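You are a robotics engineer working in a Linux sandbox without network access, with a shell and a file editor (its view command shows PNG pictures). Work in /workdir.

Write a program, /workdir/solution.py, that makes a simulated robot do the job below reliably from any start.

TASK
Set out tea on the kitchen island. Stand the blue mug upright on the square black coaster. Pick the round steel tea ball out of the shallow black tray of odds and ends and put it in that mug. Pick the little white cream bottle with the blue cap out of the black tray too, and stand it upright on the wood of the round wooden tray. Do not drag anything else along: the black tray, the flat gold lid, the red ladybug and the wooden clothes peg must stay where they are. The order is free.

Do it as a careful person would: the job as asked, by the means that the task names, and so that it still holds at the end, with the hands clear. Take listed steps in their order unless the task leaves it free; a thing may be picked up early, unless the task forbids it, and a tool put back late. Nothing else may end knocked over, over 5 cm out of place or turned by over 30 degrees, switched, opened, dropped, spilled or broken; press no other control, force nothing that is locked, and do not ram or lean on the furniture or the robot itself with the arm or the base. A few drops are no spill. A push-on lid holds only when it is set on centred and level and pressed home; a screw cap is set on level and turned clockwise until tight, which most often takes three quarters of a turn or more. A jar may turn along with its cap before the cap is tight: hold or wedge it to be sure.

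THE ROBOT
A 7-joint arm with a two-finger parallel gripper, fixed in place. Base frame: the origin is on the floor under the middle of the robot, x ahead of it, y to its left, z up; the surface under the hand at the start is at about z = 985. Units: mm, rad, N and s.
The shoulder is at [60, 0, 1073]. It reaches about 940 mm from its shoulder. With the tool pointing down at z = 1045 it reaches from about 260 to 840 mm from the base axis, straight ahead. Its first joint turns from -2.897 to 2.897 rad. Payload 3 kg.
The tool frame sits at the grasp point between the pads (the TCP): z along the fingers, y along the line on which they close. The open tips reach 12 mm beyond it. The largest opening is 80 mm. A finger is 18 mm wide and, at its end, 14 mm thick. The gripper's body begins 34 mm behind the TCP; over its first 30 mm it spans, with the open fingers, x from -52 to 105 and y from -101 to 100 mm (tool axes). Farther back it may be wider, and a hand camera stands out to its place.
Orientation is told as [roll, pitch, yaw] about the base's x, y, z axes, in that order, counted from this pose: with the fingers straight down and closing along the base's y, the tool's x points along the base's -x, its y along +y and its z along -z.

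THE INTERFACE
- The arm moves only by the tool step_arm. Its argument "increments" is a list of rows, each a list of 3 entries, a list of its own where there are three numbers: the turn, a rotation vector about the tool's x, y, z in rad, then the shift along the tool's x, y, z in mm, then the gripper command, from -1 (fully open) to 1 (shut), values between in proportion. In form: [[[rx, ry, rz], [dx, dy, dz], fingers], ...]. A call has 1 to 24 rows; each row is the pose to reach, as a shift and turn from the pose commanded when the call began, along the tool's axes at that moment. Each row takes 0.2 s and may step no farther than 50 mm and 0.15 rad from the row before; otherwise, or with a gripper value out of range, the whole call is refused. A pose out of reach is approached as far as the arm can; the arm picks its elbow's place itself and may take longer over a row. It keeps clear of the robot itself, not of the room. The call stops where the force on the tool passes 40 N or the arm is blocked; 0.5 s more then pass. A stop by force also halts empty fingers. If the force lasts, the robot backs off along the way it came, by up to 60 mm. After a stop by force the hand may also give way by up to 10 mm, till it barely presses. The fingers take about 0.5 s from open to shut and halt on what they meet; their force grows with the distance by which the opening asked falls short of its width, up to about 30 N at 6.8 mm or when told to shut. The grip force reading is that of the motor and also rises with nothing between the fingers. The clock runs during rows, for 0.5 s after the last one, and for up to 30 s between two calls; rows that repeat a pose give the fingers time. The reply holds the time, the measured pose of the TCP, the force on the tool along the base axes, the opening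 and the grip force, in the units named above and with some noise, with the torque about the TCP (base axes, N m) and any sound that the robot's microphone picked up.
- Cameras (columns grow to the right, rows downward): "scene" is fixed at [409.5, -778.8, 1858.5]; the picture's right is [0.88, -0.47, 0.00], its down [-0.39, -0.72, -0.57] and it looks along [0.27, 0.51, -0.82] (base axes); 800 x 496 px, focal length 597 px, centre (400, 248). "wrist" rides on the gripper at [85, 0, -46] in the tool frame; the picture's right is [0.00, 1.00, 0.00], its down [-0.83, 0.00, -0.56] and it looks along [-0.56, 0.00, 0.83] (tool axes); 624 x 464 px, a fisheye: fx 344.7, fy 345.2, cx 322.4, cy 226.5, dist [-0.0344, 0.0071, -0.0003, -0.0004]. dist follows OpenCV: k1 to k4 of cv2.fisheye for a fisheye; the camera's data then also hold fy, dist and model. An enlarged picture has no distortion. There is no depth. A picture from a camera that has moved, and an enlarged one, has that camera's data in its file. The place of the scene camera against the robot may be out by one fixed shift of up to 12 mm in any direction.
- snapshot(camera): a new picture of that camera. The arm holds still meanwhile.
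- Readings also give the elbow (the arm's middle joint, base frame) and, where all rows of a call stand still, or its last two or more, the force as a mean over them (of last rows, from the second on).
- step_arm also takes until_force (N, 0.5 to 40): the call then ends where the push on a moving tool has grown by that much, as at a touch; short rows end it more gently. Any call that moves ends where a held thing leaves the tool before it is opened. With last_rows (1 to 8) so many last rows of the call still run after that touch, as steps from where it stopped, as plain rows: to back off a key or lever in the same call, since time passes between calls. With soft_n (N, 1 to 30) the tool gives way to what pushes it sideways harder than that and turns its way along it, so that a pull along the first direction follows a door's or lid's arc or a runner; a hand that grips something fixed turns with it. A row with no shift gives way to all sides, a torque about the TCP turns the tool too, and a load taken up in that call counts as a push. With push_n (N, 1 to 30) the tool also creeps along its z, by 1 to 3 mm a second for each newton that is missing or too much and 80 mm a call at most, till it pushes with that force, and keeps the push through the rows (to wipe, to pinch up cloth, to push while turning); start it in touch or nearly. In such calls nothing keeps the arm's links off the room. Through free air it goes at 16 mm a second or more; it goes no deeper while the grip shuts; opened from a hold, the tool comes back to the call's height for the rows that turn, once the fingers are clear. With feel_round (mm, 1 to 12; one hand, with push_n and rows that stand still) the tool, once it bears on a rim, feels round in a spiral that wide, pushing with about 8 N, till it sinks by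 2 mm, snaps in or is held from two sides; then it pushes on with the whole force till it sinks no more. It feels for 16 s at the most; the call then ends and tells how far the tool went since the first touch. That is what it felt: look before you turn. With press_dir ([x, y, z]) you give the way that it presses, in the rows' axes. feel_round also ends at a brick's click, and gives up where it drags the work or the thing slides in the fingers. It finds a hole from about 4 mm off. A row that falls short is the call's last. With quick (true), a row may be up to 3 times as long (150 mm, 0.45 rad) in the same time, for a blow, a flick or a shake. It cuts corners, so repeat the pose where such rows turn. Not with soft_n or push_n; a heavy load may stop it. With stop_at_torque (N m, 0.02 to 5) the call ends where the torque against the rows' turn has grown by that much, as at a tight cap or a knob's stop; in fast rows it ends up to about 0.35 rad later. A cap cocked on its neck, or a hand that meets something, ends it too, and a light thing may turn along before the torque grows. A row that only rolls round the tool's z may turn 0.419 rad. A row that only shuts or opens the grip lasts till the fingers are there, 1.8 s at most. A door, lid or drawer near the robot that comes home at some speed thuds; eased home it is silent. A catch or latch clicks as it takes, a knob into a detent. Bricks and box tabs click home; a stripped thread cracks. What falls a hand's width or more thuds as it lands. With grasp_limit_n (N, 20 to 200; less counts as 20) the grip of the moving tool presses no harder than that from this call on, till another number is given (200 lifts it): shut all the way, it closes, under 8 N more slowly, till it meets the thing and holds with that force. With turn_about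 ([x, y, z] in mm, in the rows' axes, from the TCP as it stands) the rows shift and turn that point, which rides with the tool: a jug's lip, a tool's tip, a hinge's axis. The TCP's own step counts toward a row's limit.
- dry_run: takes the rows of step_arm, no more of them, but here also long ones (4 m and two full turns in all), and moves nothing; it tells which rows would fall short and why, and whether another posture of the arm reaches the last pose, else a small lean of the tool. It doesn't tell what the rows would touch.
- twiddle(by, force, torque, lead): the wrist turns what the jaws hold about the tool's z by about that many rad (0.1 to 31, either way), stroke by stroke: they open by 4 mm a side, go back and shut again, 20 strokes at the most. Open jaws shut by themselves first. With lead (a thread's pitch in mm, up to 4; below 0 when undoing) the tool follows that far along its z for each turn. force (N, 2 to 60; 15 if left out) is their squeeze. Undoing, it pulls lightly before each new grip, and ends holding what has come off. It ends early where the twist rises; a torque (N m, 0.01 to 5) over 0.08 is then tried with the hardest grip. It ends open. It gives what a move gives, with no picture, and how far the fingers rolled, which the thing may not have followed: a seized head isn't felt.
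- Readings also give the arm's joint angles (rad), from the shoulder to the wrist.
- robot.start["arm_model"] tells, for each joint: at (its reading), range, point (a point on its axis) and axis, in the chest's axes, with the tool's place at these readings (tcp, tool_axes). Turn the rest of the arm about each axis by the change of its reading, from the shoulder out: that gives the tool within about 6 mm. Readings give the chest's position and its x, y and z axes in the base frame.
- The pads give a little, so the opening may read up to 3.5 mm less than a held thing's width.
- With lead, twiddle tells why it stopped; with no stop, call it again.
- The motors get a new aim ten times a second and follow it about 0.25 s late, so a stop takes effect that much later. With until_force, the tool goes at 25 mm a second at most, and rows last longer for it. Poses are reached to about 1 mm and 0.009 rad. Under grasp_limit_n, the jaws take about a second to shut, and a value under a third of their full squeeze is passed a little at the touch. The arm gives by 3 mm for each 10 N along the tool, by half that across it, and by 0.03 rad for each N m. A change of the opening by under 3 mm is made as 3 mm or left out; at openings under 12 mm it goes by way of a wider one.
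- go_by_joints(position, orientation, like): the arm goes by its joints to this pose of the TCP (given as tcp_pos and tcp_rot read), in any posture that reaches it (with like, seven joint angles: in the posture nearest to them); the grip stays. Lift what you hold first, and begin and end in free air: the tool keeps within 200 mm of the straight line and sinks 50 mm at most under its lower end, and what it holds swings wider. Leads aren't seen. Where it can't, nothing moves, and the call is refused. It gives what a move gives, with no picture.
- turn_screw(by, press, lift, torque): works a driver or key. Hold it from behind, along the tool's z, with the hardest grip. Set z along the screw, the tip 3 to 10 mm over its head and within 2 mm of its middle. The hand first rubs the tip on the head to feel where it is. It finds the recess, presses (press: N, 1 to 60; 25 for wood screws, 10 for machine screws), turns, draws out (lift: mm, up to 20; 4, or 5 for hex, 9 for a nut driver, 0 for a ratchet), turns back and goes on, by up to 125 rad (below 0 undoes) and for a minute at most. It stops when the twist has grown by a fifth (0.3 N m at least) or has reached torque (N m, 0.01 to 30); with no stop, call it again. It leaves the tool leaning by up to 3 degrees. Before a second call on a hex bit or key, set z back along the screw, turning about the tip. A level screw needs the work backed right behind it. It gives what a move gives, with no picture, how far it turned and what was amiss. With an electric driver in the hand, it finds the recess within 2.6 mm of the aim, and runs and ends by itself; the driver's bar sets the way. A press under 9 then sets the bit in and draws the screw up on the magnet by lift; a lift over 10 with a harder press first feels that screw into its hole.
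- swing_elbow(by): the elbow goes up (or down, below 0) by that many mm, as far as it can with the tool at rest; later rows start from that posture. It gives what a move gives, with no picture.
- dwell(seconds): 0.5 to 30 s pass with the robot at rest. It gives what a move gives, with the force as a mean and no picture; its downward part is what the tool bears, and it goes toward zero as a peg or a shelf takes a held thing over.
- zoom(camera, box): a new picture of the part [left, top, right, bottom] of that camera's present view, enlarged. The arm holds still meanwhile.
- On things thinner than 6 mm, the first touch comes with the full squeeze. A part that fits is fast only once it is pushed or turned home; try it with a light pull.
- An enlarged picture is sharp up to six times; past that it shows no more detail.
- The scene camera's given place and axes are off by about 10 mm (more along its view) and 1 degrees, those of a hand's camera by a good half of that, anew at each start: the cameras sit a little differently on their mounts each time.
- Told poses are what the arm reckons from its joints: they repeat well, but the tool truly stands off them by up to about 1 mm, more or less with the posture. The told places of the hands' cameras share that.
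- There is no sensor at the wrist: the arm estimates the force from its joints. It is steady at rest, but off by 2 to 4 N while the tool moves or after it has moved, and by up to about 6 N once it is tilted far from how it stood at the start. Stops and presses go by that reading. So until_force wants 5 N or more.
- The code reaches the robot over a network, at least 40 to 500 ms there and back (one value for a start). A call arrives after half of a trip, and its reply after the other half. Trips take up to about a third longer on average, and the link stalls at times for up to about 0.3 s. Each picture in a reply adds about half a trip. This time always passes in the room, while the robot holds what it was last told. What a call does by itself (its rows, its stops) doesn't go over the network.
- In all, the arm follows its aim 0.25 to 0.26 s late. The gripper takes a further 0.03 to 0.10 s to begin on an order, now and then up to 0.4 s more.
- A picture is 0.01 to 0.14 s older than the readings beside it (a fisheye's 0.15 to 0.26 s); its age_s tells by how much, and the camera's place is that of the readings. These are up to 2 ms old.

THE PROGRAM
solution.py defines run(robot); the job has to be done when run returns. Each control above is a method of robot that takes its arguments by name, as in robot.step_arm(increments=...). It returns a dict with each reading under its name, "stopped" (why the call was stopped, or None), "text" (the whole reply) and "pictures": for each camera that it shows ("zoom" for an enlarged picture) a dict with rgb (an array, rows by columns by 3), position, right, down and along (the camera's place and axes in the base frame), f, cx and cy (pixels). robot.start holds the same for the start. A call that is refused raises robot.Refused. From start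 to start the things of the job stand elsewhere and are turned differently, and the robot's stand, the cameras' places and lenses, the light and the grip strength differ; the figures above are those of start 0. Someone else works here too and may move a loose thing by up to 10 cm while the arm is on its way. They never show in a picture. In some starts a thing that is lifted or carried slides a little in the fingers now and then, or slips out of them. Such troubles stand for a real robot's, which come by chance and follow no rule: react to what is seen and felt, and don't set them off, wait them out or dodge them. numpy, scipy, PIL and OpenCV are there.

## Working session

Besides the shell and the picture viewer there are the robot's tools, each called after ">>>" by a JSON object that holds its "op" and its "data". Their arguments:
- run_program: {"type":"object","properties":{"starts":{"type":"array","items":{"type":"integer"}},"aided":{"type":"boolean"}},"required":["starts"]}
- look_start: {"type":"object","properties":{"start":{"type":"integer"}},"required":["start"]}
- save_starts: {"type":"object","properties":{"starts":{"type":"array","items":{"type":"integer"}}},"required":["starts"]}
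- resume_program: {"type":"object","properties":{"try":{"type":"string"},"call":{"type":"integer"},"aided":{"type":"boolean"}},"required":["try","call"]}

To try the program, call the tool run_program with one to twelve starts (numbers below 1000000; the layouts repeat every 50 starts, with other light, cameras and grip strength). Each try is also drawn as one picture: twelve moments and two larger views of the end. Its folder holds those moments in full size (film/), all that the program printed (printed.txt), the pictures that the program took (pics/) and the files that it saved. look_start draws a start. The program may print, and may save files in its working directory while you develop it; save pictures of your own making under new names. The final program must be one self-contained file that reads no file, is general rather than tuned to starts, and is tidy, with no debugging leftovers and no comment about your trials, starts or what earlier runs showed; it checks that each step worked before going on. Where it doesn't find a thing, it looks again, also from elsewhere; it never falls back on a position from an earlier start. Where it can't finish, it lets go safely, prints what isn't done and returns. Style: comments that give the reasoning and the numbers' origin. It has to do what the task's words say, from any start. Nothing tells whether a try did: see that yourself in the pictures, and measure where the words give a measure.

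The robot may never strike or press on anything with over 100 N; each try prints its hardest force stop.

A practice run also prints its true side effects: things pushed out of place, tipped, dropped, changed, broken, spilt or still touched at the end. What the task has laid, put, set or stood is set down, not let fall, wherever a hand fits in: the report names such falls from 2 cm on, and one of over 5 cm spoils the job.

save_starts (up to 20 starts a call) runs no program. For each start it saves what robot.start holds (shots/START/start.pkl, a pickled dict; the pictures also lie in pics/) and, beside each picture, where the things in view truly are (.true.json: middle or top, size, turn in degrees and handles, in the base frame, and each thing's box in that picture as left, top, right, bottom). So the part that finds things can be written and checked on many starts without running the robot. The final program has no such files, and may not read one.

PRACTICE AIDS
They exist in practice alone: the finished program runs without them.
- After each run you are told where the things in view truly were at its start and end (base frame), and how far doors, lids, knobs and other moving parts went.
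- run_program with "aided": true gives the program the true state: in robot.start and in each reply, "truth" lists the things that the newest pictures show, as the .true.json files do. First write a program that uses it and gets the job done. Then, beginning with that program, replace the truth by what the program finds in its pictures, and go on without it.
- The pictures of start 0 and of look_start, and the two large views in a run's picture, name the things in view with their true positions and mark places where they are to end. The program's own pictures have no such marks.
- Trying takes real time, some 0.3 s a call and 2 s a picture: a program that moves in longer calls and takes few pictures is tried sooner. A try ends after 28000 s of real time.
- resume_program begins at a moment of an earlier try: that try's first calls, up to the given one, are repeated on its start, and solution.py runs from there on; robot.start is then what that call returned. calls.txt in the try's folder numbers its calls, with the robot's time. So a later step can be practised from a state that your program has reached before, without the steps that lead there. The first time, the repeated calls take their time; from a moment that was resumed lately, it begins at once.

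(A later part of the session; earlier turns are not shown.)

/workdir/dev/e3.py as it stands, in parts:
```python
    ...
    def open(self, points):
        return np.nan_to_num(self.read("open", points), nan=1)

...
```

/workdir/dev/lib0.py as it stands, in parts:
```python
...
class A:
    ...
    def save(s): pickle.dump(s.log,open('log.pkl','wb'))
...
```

>>> {"op": "run_program", "data": {"starts": [915,902,907,911,918,923,929,934,938,941,944,947]}}

```text
start 915: the program ran to its end; ended at 281 s after 133 calls; force stops 0; side effects: none; picture: runs/054_start915/film.png
truly, at the start (base frame, mm): mug middle [416.0, 563.0, 1031.0], turned -147.0 degrees; slate coaster middle [209.0, 705.0, 1020.0], turned 61.0 degrees; tea ball middle [315.0, 392.0, 1009.0], turned 45.0 degrees; miniature bottle middle [367.0, 457.0, 1051.0], turned 45.0 degrees; wooden turntable tray middle [125.0, 768.0, 1002.0], turned 41.0 degrees; canning lid middle [272.0, 348.0, 990.0], turned 45.0 degrees; ladybug magnet middle [324.0, 440.0, 998.0], turned 45.0 degrees; clothes peg middle [383.0, 402.0, 994.0], turned 45.0 degrees; black drip tray middle [315.0, 392.0, 997.0], turned 45.0 degrees
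truly, at the end (base frame, mm): mug middle [193.0, 697.0, 1070.0], turned -152.0 degrees; slate coaster middle [209.0, 704.0, 1020.0], turned 61.0 degrees; tea ball middle [211.0, 704.0, 1048.0], turned 112.0 degrees; miniature bottle middle [75.0, 669.0, 1078.0], turned 45.0 degrees; wooden turntable tray middle [125.0, 768.0, 1002.0], turned 41.0 degrees; canning lid middle [272.0, 348.0, 990.0], turned 45.0 degrees; ladybug magnet middle [324.0, 440.0, 998.0], turned 45.0 degrees; clothes peg middle [383.0, 402.0, 994.0], turned 45.0 degrees; black drip tray middle [315.0, 392.0, 997.0], turned 45.0 degrees
Trouble: the mug has slid in the fingers
Tea is set out.

start 902: the program ran to its end; ended at 205 s after 96 calls; force stops 0; side effects: none; picture: runs/054_start902/film.png
truly, at the start (base frame, mm): mug middle [342.0, 526.0, 1031.0], turned -154.0 degrees; slate coaster middle [138.0, 599.0, 1020.0], turned 61.0 degrees; tea ball middle [244.0, 286.0, 1009.0], turned 45.0 degrees; miniature bottle middle [296.0, 352.0, 1051.0], turned 45.0 degrees; wooden turntable tray middle [54.0, 663.0, 1002.0], turned 41.0 degrees; canning lid middle [200.0, 243.0, 990.0], turned 45.0 degrees; ladybug magnet middle [252.0, 334.0, 998.0], turned 45.0 degrees; clothes peg middle [311.0, 297.0, 994.0], turned 45.0 degrees; black drip tray middle [244.0, 286.0, 997.0], turned 45.0 degrees; dried flower bunch middle [110.0, 705.0, 1182.0], turned 41.0 degrees
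truly, at the end (base frame, mm): mug middle [121.0, 594.0, 1070.0], turned -157.0 degrees; slate coaster middle [137.0, 599.0, 1020.0], turned 61.0 degrees; tea ball middle [134.0, 587.0, 1052.0], turned 48.0 degrees; miniature bottle middle [5.0, 564.0, 1078.0], turned 45.0 degrees; wooden turntable tray middle [53.0, 663.0, 1002.0], turned 41.0 degrees; canning lid middle [200.0, 243.0, 990.0], turned 45.0 degrees; ladybug magnet middle [252.0, 334.0, 998.0], turned 45.0 degrees; clothes peg middle [311.0, 297.0, 994.0], turned 45.0 degrees; black drip tray middle [244.0, 286.0, 997.0], turned 45.0 degrees; dried flower bunch middle [110.0, 705.0, 1182.0], turned 41.0 degrees
truly, parts that move: right island drawer slides from 0 (shut) to 360 (open) mm: 0 at the start, 0 to 0 on the way, 0 at the end
Tea is set out.

start 907: the program ran to its end; ended at 233 s after 112 calls; force stops 0; side effects: none; picture: runs/054_start907/film.png
truly, at the start (base frame, mm): mug middle [583.0, -229.0, 1031.0], turned -158.0 degrees; slate coaster middle [596.0, 213.0, 1020.0], turned 16.0 degrees; tea ball middle [450.0, -83.0, 1009.0], turned 0.0 degrees; miniature bottle middle [533.0, -73.0, 1051.0], turned 0.0 degrees; wooden turntable tray middle [581.0, 318.0, 1002.0], turned -4.0 degrees; canning lid middle [388.0, -83.0, 990.0], turned 0.0 degrees; ladybug magnet middle [490.0, -55.0, 998.0], turned 0.0 degrees; clothes peg middle [505.0, -123.0, 994.0], turned 0.0 degrees; black drip tray middle [450.0, -83.0, 997.0], turned 0.0 degrees; dried flower bunch middle [651.0, 308.0, 1182.0], turned -4.0 degrees; jar candle middle [554.0, 360.0, 1063.0], turned -4.0 degrees; orange vase middle [651.0, 308.0, 1107.0], turned -4.0 degrees; woven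 place mat middle [590.0, 297.0, 986.0], turned -4.0 degrees
truly, at the end (base frame, mm): mug middle [578.0, 207.0, 1070.0], turned -159.0 degrees; slate coaster middle [596.0, 214.0, 1020.0], turned 16.0 degrees; tea ball middle [582.0, 209.0, 1051.0], turned -6.0 degrees; miniature bottle middle [480.0, 278.0, 1078.0], turned 0.0 degrees; wooden turntable tray middle [581.0, 318.0, 1002.0], turned -4.0 degrees; canning lid middle [388.0, -83.0, 990.0], turned 0.0 degrees; ladybug magnet middle [490.0, -55.0, 998.0], turned 0.0 degrees; clothes peg middle [505.0, -123.0, 994.0], turned 0.0 degrees; black drip tray middle [450.0, -83.0, 997.0], turned 0.0 degrees; dried flower bunch middle [651.0, 308.0, 1182.0], turned -4.0 degrees
Trouble: the bottle has slid in the fingers
Tea is set out.

start 911: the program ran to its end; ended at 225 s after 104 calls; force stops 0; side effects: none; picture: runs/054_start911/film.png
truly, at the start (base frame, mm): mug middle [774.0, -54.0, 1031.0], turned -33.0 degrees; slate coaster middle [596.0, 462.0, 1020.0], turned 16.0 degrees; tea ball middle [450.0, 166.0, 1009.0], turned 0.0 degrees; miniature bottle middle [533.0, 176.0, 1051.0], turned 0.0 degrees; wooden turntable tray middle [581.0, 567.0, 1002.0], turned -4.0 degrees; canning lid middle [388.0, 166.0, 990.0], turned 0.0 degrees; ladybug magnet middle [490.0, 194.0, 998.0], turned 0.0 degrees; clothes peg middle [505.0, 126.0, 994.0], turned 0.0 degrees; black drip tray middle [450.0, 166.0, 997.0], turned 0.0 degrees
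truly, at the end (base frame, mm): mug middle [615.0, 461.0, 1070.0], turned -3.0 degrees; slate coaster middle [596.0, 463.0, 1020.0], turned 16.0 degrees; tea ball middle [595.0, 462.0, 1050.0], turned 30.0 degrees; miniature bottle middle [482.0, 526.0, 1078.0], turned 0.0 degrees; wooden turntable tray middle [581.0, 567.0, 1002.0], turned -4.0 degrees; canning lid middle [388.0, 166.0, 990.0], turned 0.0 degrees; ladybug magnet middle [490.0, 194.0, 998.0], turned 0.0 degrees; clothes peg middle [505.0, 126.0, 994.0], turned 0.0 degrees; black drip tray middle [450.0, 166.0, 997.0], turned 0.0 degrees; dried flower bunch middle [651.0, 557.0, 1182.0], turned -4.0 degrees
Tea is set out.

start 918: the program ran to its end; ended at 248 s after 106 calls; force stops 0; side effects: none; picture: runs/054_start918/film.png
truly, at the start (base frame, mm): mug middle [938.0, -35.0, 1031.0], turned -172.0 degrees; slate coaster middle [685.0, 276.0, 1020.0], turned 16.0 degrees; tea ball middle [539.0, -20.0, 1009.0], turned 0.0 degrees; miniature bottle middle [622.0, -10.0, 1051.0], turned 0.0 degrees; wooden turntable tray middle [670.0, 381.0, 1002.0], turned -4.0 degrees; canning lid middle [477.0, -20.0, 990.0], turned 0.0 degrees; ladybug magnet middle [579.0, 8.0, 998.0], turned 0.0 degrees; clothes peg middle [594.0, -60.0, 994.0], turned 0.0 degrees; black drip tray middle [539.0, -20.0, 997.0], turned 0.0 degrees; jar candle middle [643.0, 423.0, 1063.0], turned -4.0 degrees; dried flower bunch middle [740.0, 371.0, 1182.0], turned -4.0 degrees; orange vase middle [740.0, 371.0, 1107.0], turned -4.0 degrees; woven place mat middle [679.0, 360.0, 986.0], turned -4.0 degrees
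truly, at the end (base frame, mm): mug middle [673.0, 263.0, 1070.0], turned -131.0 degrees; slate coaster middle [685.0, 276.0, 1020.0], turned 16.0 degrees; tea ball middle [684.0, 269.0, 1047.0], turned -47.0 degrees; miniature bottle middle [552.0, 382.0, 1078.0], turned 0.0 degrees; wooden turntable tray middle [671.0, 381.0, 1002.0], turned -4.0 degrees; canning lid middle [477.0, -20.0, 990.0], turned 0.0 degrees; ladybug magnet middle [579.0, 8.0, 998.0], turned 0.0 degrees; clothes peg middle [594.0, -60.0, 994.0], turned 0.0 degrees; black drip tray middle [539.0, -20.0, 997.0], turned 0.0 degrees; dried flower bunch middle [740.0, 371.0, 1182.0], turned -4.0 degrees
truly, parts that move: right island drawer slides from 0 (shut) to 360 (open) mm: 0 at the start, 0 to 0 on the way, 0 at the end; left island drawer slides from 0 (shut) to 360 (open) mm: 0 at the start, 0 to 0 on the way, 0 at the end
Tea is set out.

start 923: the program ran to its end; ended at 280 s after 114 calls; force stops 0; side effects: none; picture: runs/054_start923/film.png
truly, at the start (base frame, mm): mug middle [930.0, 91.0, 1031.0], turned 134.0 degrees; slate coaster middle [696.0, 416.0, 1020.0], turned 16.0 degrees; tea ball middle [550.0, 120.0, 1009.0], turned 0.0 degrees; miniature bottle middle [633.0, 130.0, 1051.0], turned 0.0 degrees; wooden turntable tray middle [681.0, 521.0, 1002.0], turned -4.0 degrees; canning lid middle [488.0, 120.0, 990.0], turned 0.0 degrees; ladybug magnet middle [590.0, 148.0, 998.0], turned 0.0 degrees; clothes peg middle [605.0, 80.0, 994.0], turned 0.0 degrees; black drip tray middle [550.0, 120.0, 997.0], turned 0.0 degrees
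truly, at the end (base frame, mm): mug middle [683.0, 424.0, 1070.0], turned 155.0 degrees; slate coaster middle [696.0, 417.0, 1020.0], turned 16.0 degrees; miniature bottle middle [569.0, 490.0, 1078.0], turned 0.0 degrees; wooden turntable tray middle [681.0, 521.0, 1002.0], turned -4.0 degrees; canning lid middle [488.0, 120.0, 990.0], turned 0.0 degrees; ladybug magnet middle [590.0, 148.0, 998.0], turned 0.0 degrees; clothes peg middle [605.0, 80.0, 994.0], turned 0.0 degrees; black drip tray middle [550.0, 120.0, 997.0], turned 0.0 degrees
Trouble: the bottle has slid in the fingers
Tea is set out.

start 929: the program ran to its end; ended at 297 s after 115 calls; force stops 0; side effects: none; picture: runs/054_start929/film.png
truly, at the start (base frame, mm): mug middle [643.0, 538.0, 1031.0], turned -172.0 degrees; slate coaster middle [242.0, 742.0, 1020.0], turned 61.0 degrees; tea ball middle [349.0, 429.0, 1009.0], turned 45.0 degrees; miniature bottle middle [400.0, 495.0, 1051.0], turned 45.0 degrees; wooden turntable tray middle [158.0, 805.0, 1002.0], turned 41.0 degrees; canning lid middle [305.0, 385.0, 990.0], turned 45.0 degrees; ladybug magnet middle [357.0, 477.0, 998.0], turned 45.0 degrees; clothes peg middle [416.0, 440.0, 994.0], turned 45.0 degrees; black drip tray middle [349.0, 429.0, 997.0], turned 45.0 degrees; dried flower bunch middle [214.0, 848.0, 1182.0], turned 41.0 degrees
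truly, at the end (base frame, mm): mug middle [228.0, 730.0, 1070.0], turned -142.0 degrees; slate coaster middle [242.0, 742.0, 1020.0], turned 61.0 degrees; tea ball middle [245.0, 733.0, 1048.0], turned 64.0 degrees; miniature bottle middle [109.0, 706.0, 1078.0], turned 45.0 degrees; wooden turntable tray middle [158.0, 805.0, 1002.0], turned 41.0 degrees; canning lid middle [305.0, 385.0, 990.0], turned 45.0 degrees; ladybug magnet middle [357.0, 477.0, 998.0], turned 45.0 degrees; clothes peg middle [416.0, 440.0, 994.0], turned 45.0 degrees; black drip tray middle [349.0, 429.0, 997.0], turned 45.0 degrees
Tea is set out.

start 934: the program ran to its end; ended at 376 s after 147 calls; force stops 0; side effects: none; picture: runs/054_start934/film.png
truly, at the start (base frame, mm): mug middle [594.0, 639.0, 1031.0], turned -48.0 degrees; slate coaster middle [262.0, 582.0, 1020.0], turned 61.0 degrees; tea ball middle [368.0, 269.0, 1009.0], turned 45.0 degrees; miniature bottle middle [420.0, 335.0, 1051.0], turned 45.0 degrees; wooden turntable tray middle [178.0, 646.0, 1002.0], turned 41.0 degrees; canning lid middle [325.0, 225.0, 990.0], turned 45.0 degrees; ladybug magnet middle [377.0, 317.0, 998.0], turned 45.0 degrees; clothes peg middle [436.0, 280.0, 994.0], turned 45.0 degrees; black drip tray middle [368.0, 269.0, 997.0], turned 45.0 degrees
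truly, at the end (base frame, mm): mug middle [280.0, 591.0, 1070.0], turned 27.0 degrees; slate coaster middle [262.0, 582.0, 1020.0], turned 61.0 degrees; tea ball middle [253.0, 581.0, 1048.0], turned 68.0 degrees; miniature bottle middle [128.0, 545.0, 1078.0], turned 45.0 degrees; wooden turntable tray middle [178.0, 646.0, 1002.0], turned 41.0 degrees; canning lid middle [325.0, 225.0, 990.0], turned 45.0 degrees; ladybug magnet middle [377.0, 317.0, 998.0], turned 45.0 degrees; clothes peg middle [436.0, 280.0, 994.0], turned 45.0 degrees; black drip tray middle [368.0, 269.0, 997.0], turned 45.0 degrees; dried flower bunch middle [234.0, 688.0, 1182.0], turned 41.0 degrees
Trouble: the arm was stopped: stopped in row 4: the held thing left the tool; the commanded pose is now the measured one
Trouble: the mug has slid in the fingers
Tea is set out.

start 938: the program ran to its end; ended at 265 s after 118 calls; force stops 0; side effects: none; picture: runs/054_start938/film.png
truly, at the start (base frame, mm): mug middle [571.0, -242.0, 1031.0], turned 9.0 degrees; slate coaster middle [533.0, 226.0, 1020.0], turned 16.0 degrees; tea ball middle [392.0, -71.0, 1009.0], turned 0.0 degrees; miniature bottle middle [475.0, -61.0, 1051.0], turned 0.0 degrees; wooden turntable tray middle [518.0, 331.0, 1002.0], turned -4.0 degrees; canning lid middle [331.0, -70.0, 990.0], turned 0.0 degrees; ladybug magnet middle [432.0, -43.0, 998.0], turned -1.0 degrees; clothes peg middle [447.0, -111.0, 994.0], turned 0.0 degrees; black drip tray middle [393.0, -71.0, 997.0], turned 0.0 degrees
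truly, at the end (base frame, mm): mug middle [553.0, 229.0, 1070.0], turned 5.0 degrees; slate coaster middle [533.0, 227.0, 1020.0], turned 16.0 degrees; tea ball middle [526.0, 222.0, 1048.0], turned -31.0 degrees; miniature bottle middle [406.0, 279.0, 1078.0], turned -1.0 degrees; wooden turntable tray middle [518.0, 331.0, 1002.0], turned -4.0 degrees; canning lid middle [331.0, -70.0, 990.0], turned 0.0 degrees; ladybug magnet middle [432.0, -43.0, 998.0], turned -1.0 degrees; clothes peg middle [447.0, -111.0, 994.0], turned 0.0 degrees; black drip tray middle [393.0, -71.0, 997.0], turned 0.0 degrees; dried flower bunch middle [588.0, 321.0, 1182.0], turned -4.0 degrees; orange vase middle [588.0, 321.0, 1107.0], turned -4.0 degrees; jar candle middle [491.0, 373.0, 1063.0], turned -4.0 degrees
Tea is set out.

start 941: the program ran to its end; ended at 239 s after 117 calls; force stops 0; side effects: none; picture: runs/054_start941/film.png
truly, at the start (base frame, mm): mug middle [625.0, 420.0, 1031.0], turned -5.0 degrees; slate coaster middle [400.0, 514.0, 1020.0], turned 61.0 degrees; tea ball middle [506.0, 201.0, 1009.0], turned 45.0 degrees; miniature bottle middle [557.0, 267.0, 1051.0], turned 45.0 degrees; wooden turntable tray middle [315.0, 578.0, 1002.0], turned 41.0 degrees; canning lid middle [462.0, 158.0, 990.0], turned 45.0 degrees; ladybug magnet middle [514.0, 249.0, 998.0], turned 45.0 degrees; clothes peg middle [573.0, 212.0, 994.0], turned 45.0 degrees; black drip tray middle [506.0, 201.0, 997.0], turned 45.0 degrees; dried flower bunch middle [371.0, 620.0, 1182.0], turned 41.0 degrees; jar candle middle [266.0, 588.0, 1063.0], turned 41.0 degrees; orange vase middle [371.0, 620.0, 1107.0], turned 41.0 degrees
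truly, at the end (base frame, mm): mug middle [412.0, 530.0, 1070.0], turned 53.0 degrees; slate coaster middle [399.0, 514.0, 1020.0], turned 61.0 degrees; tea ball middle [404.0, 528.0, 1048.0], turned 134.0 degrees; miniature bottle middle [265.0, 479.0, 1078.0], turned 45.0 degrees; wooden turntable tray middle [315.0, 578.0, 1002.0], turned 41.0 degrees; canning lid middle [462.0, 158.0, 990.0], turned 45.0 degrees; ladybug magnet middle [514.0, 249.0, 998.0], turned 45.0 degrees; clothes peg middle [573.0, 212.0, 994.0], turned 45.0 degrees; black drip tray middle [506.0, 201.0, 997.0], turned 45.0 degrees; dried flower bunch middle [371.0, 620.0, 1182.0], turned 41.0 degrees
Trouble: the mug has slid in the fingers
Tea is set out.

start 944: the program ran to its end; ended at 223 s after 107 calls; force stops 0; side effects: none; picture: runs/054_start944/film.png
truly, at the start (base frame, mm): mug middle [695.0, 332.0, 1031.0], turned 95.0 degrees; slate coaster middle [319.0, 595.0, 1020.0], turned 61.0 degrees; tea ball middle [425.0, 282.0, 1009.0], turned 45.0 degrees; miniature bottle middle [477.0, 348.0, 1051.0], turned 45.0 degrees; wooden turntable tray middle [235.0, 658.0, 1002.0], turned 41.0 degrees; canning lid middle [381.0, 238.0, 990.0], turned 45.0 degrees; ladybug magnet middle [434.0, 330.0, 998.0], turned 45.0 degrees; clothes peg middle [492.0, 293.0, 994.0], turned 45.0 degrees; black drip tray middle [425.0, 282.0, 997.0], turned 45.0 degrees; dried flower bunch middle [291.0, 700.0, 1182.0], turned 41.0 degrees; jar candle middle [186.0, 669.0, 1063.0], turned 41.0 degrees; orange vase middle [291.0, 700.0, 1107.0], turned 41.0 degrees; woven place mat middle [255.0, 650.0, 986.0], turned 41.0 degrees
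truly, at the end (base frame, mm): mug middle [327.0, 611.0, 1070.0], turned 65.0 degrees; slate coaster middle [319.0, 595.0, 1020.0], turned 61.0 degrees; tea ball middle [320.0, 594.0, 1050.0], turned 15.0 degrees; miniature bottle middle [183.0, 559.0, 1078.0], turned 45.0 degrees; wooden turntable tray middle [235.0, 658.0, 1002.0], turned 41.0 degrees; canning lid middle [381.0, 238.0, 990.0], turned 45.0 degrees; ladybug magnet middle [434.0, 330.0, 998.0], turned 45.0 degrees; clothes peg middle [492.0, 293.0, 994.0], turned 45.0 degrees; black drip tray middle [425.0, 282.0, 997.0], turned 45.0 degrees; dried flower bunch middle [291.0, 700.0, 1182.0], turned 41.0 degrees
Tea is set out.

start 947: the program ran to its end; ended at 215 s after 97 calls; force stops 0; side effects: none; picture: runs/054_start947/film.png
truly, at the start (base frame, mm): mug middle [452.0, 747.0, 1031.0], turned 13.0 degrees; slate coaster middle [134.0, 780.0, 1020.0], turned 61.0 degrees; tea ball middle [241.0, 467.0, 1009.0], turned 45.0 degrees; miniature bottle middle [292.0, 532.0, 1051.0], turned 45.0 degrees; wooden turntable tray middle [50.0, 843.0, 1002.0], turned 41.0 degrees; canning lid middle [197.0, 423.0, 990.0], turned 45.0 degrees; ladybug magnet middle [249.0, 515.0, 998.0], turned 45.0 degrees; clothes peg middle [308.0, 477.0, 994.0], turned 45.0 degrees; black drip tray middle [241.0, 467.0, 997.0], turned 45.0 degrees
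truly, at the end (base frame, mm): mug middle [147.0, 792.0, 1070.0], turned 43.0 degrees; slate coaster middle [134.0, 780.0, 1020.0], turned 61.0 degrees; tea ball middle [130.0, 788.0, 1050.0], turned 80.0 degrees; miniature bottle middle [-1.0, 753.0, 1078.0], turned 45.0 degrees; wooden turntable tray middle [50.0, 843.0, 1002.0], turned 41.0 degrees; canning lid middle [197.0, 423.0, 990.0], turned 45.0 degrees; ladybug magnet middle [249.0, 515.0, 998.0], turned 45.0 degrees; clothes peg middle [308.0, 477.0, 994.0], turned 45.0 degrees; black drip tray middle [241.0, 467.0, 997.0], turned 45.0 degrees
Tea is set out.
```

```bash
cd /workdir; python3 - <<'E'
from PIL import Image, ImageDraw
import glob,os,re,numpy as np
ds=sorted(glob.glob('runs/054_start*'))
W,H=468,348
im=Image.new('RGB',(W*4,H*3))
for i,d in enumerate(ds):
    f=sorted(glob.glob(d+'/pics/*wrist.png'))[-2]
    p=Image.open(f).convert('RGB').resize((W,H)); ImageDraw.Draw(p).text((4,4),d[-3:],fill=(255,0,0))
    im.paste(p,((i%4)*W,(i//4)*H))
im.save('dev/end054.png')
fs=sorted(glob.glob('runs/054_start934/pics/*wrist.png'))
W,H=234,174;n=8
im=Image.new('RGB',(W*n,H*((len(fs)+n-1)//n)))
for i,f in enumerate(fs):
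    p=Image.open(f).convert('RGB').resize((W,H)); ImageDraw.Draw(p).text((4,4),os.path.basename(f)[:3],fill=(255,0,0))
    im.paste(p,((i%n)*W,(i//n)*H))
im.save('dev/m934.png')
# mug axis (the told middle lies 19.5 mm toward the handle) against the coaster's middle
for s,m,t,c in [(915,(193,697),-152,(209,704)),(902,(121,594),-157,(137,599)),(907,(578,207),-159,(596,214)),(911,(615,461),-3,(596,463)),(918,(673,263),-131,(685,276)),(923,(683,424),155,(696,417)),(929,(228,730),-142,(242,742)),(934,(280,591),27,(262,582)),(938,(553,229),5,(533,227)),(941,(412,530),53,(399,514)),(944,(327,611),65,(319,595)),(947,(147,792),43,(134,780))]:
    a=np.radians(t); print(s,round(float(np.linalg.norm(np.array(m)-19.5*np.array([np.cos(a),np.sin(a)])-c)),1),end='; ')
E
cmp solution.py dev/solution_v12.py && echo same
```

```text
915 2.5; 902 3.3; 907 0.2; 911 1.1; 918 1.9; 923 4.8; 929 1.4; 934 0.6; 938 0.6; 941 1.3; 944 1.7; 947 1.8; same
```

View /workdir/dev/end054.png

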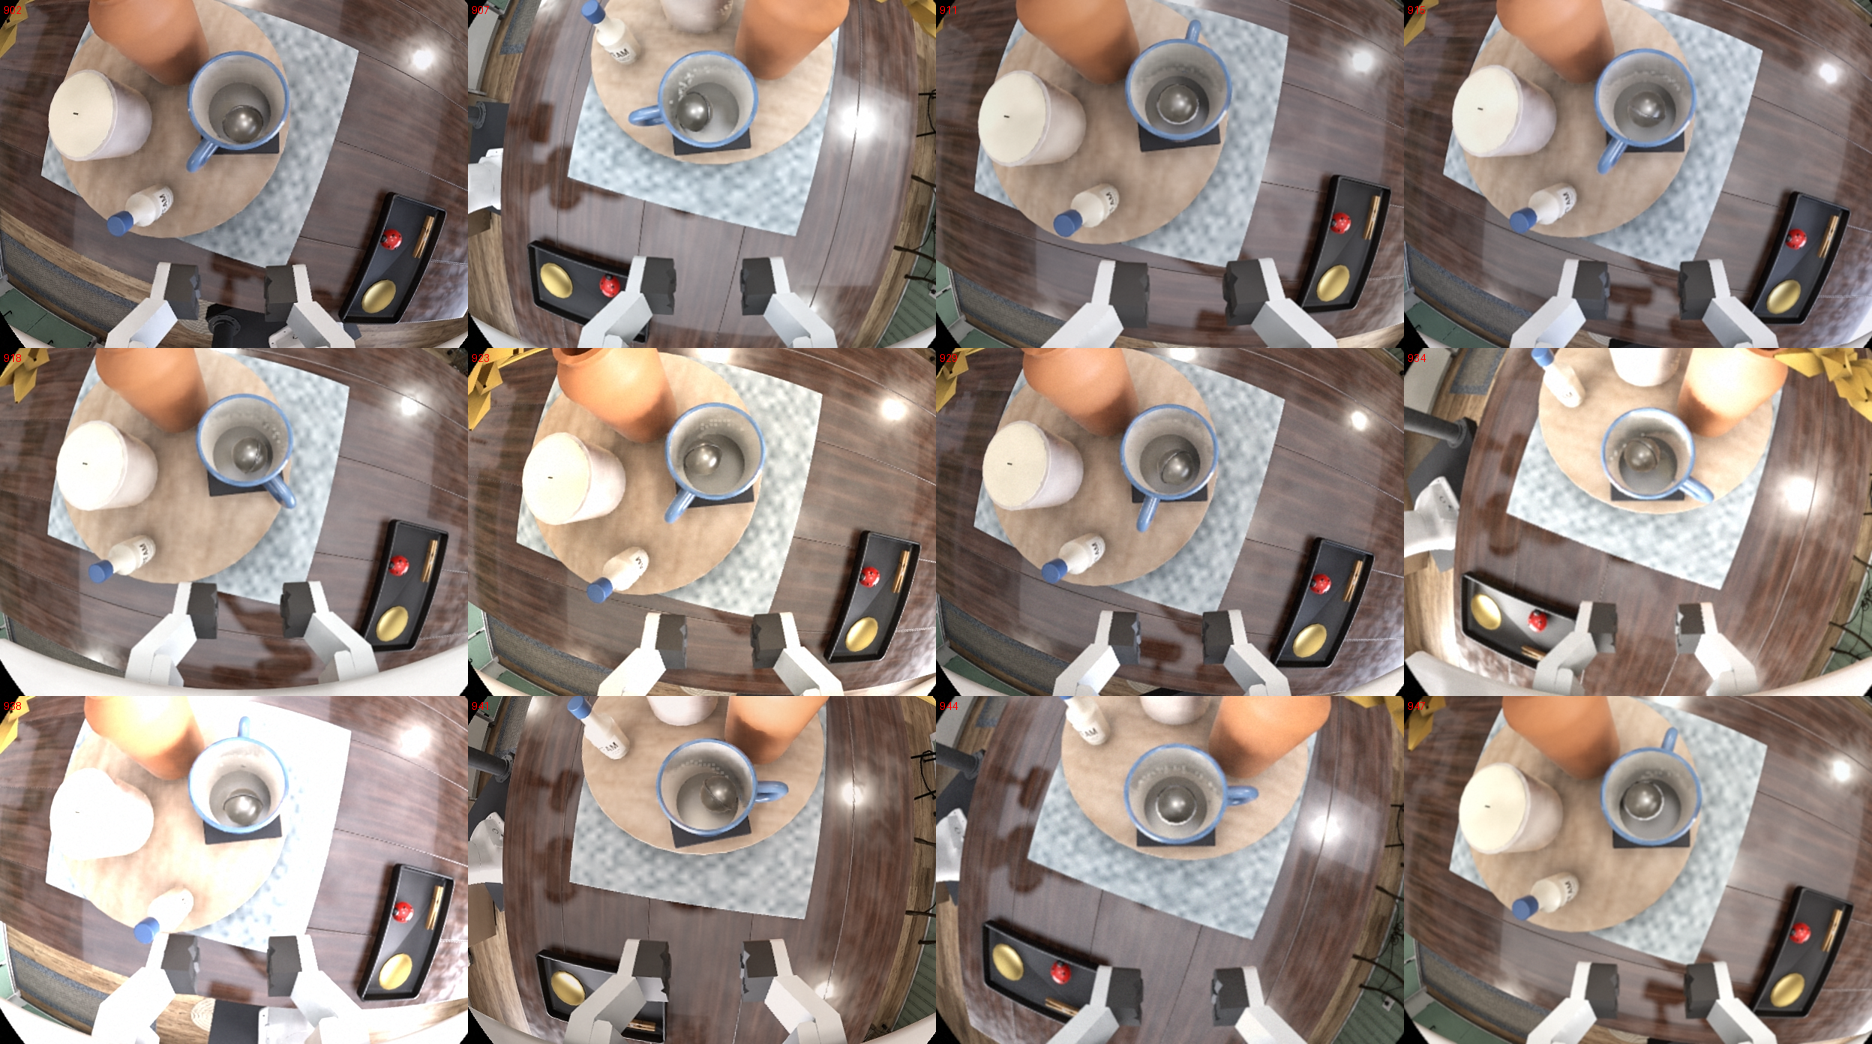

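View /workdir/dev/m934.png

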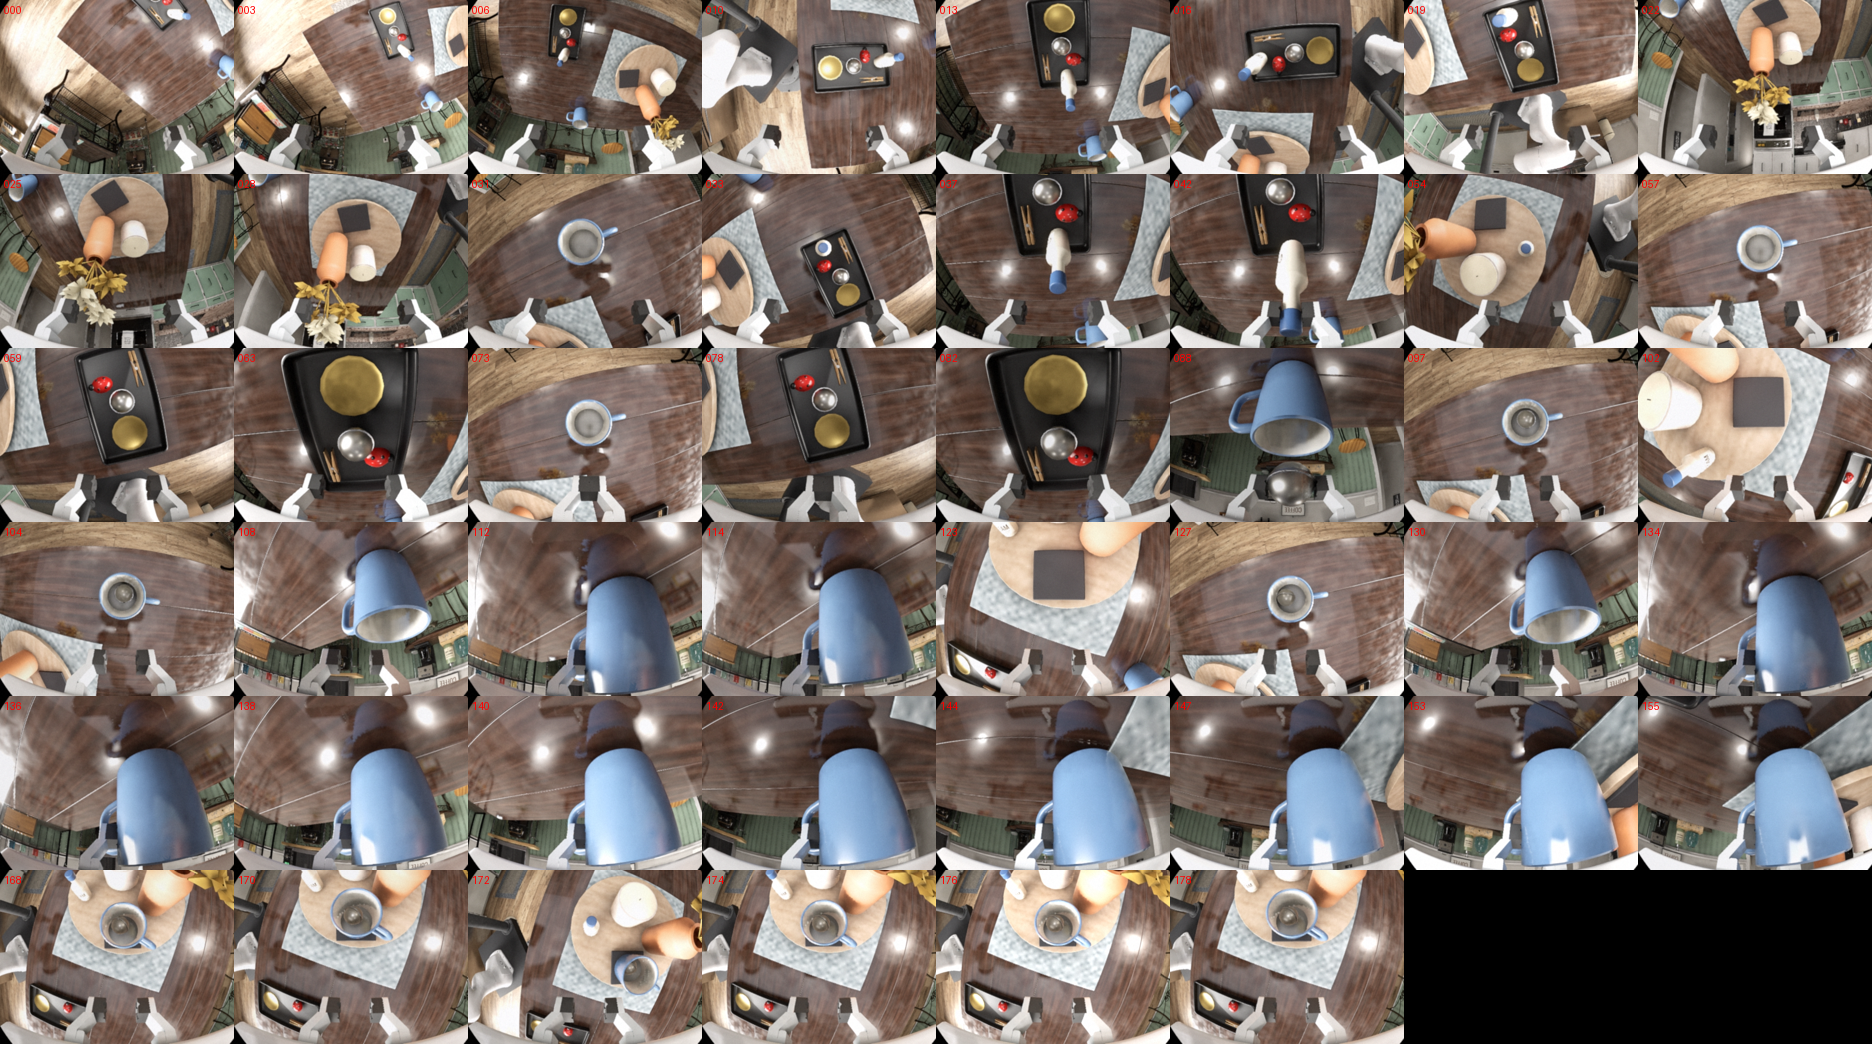

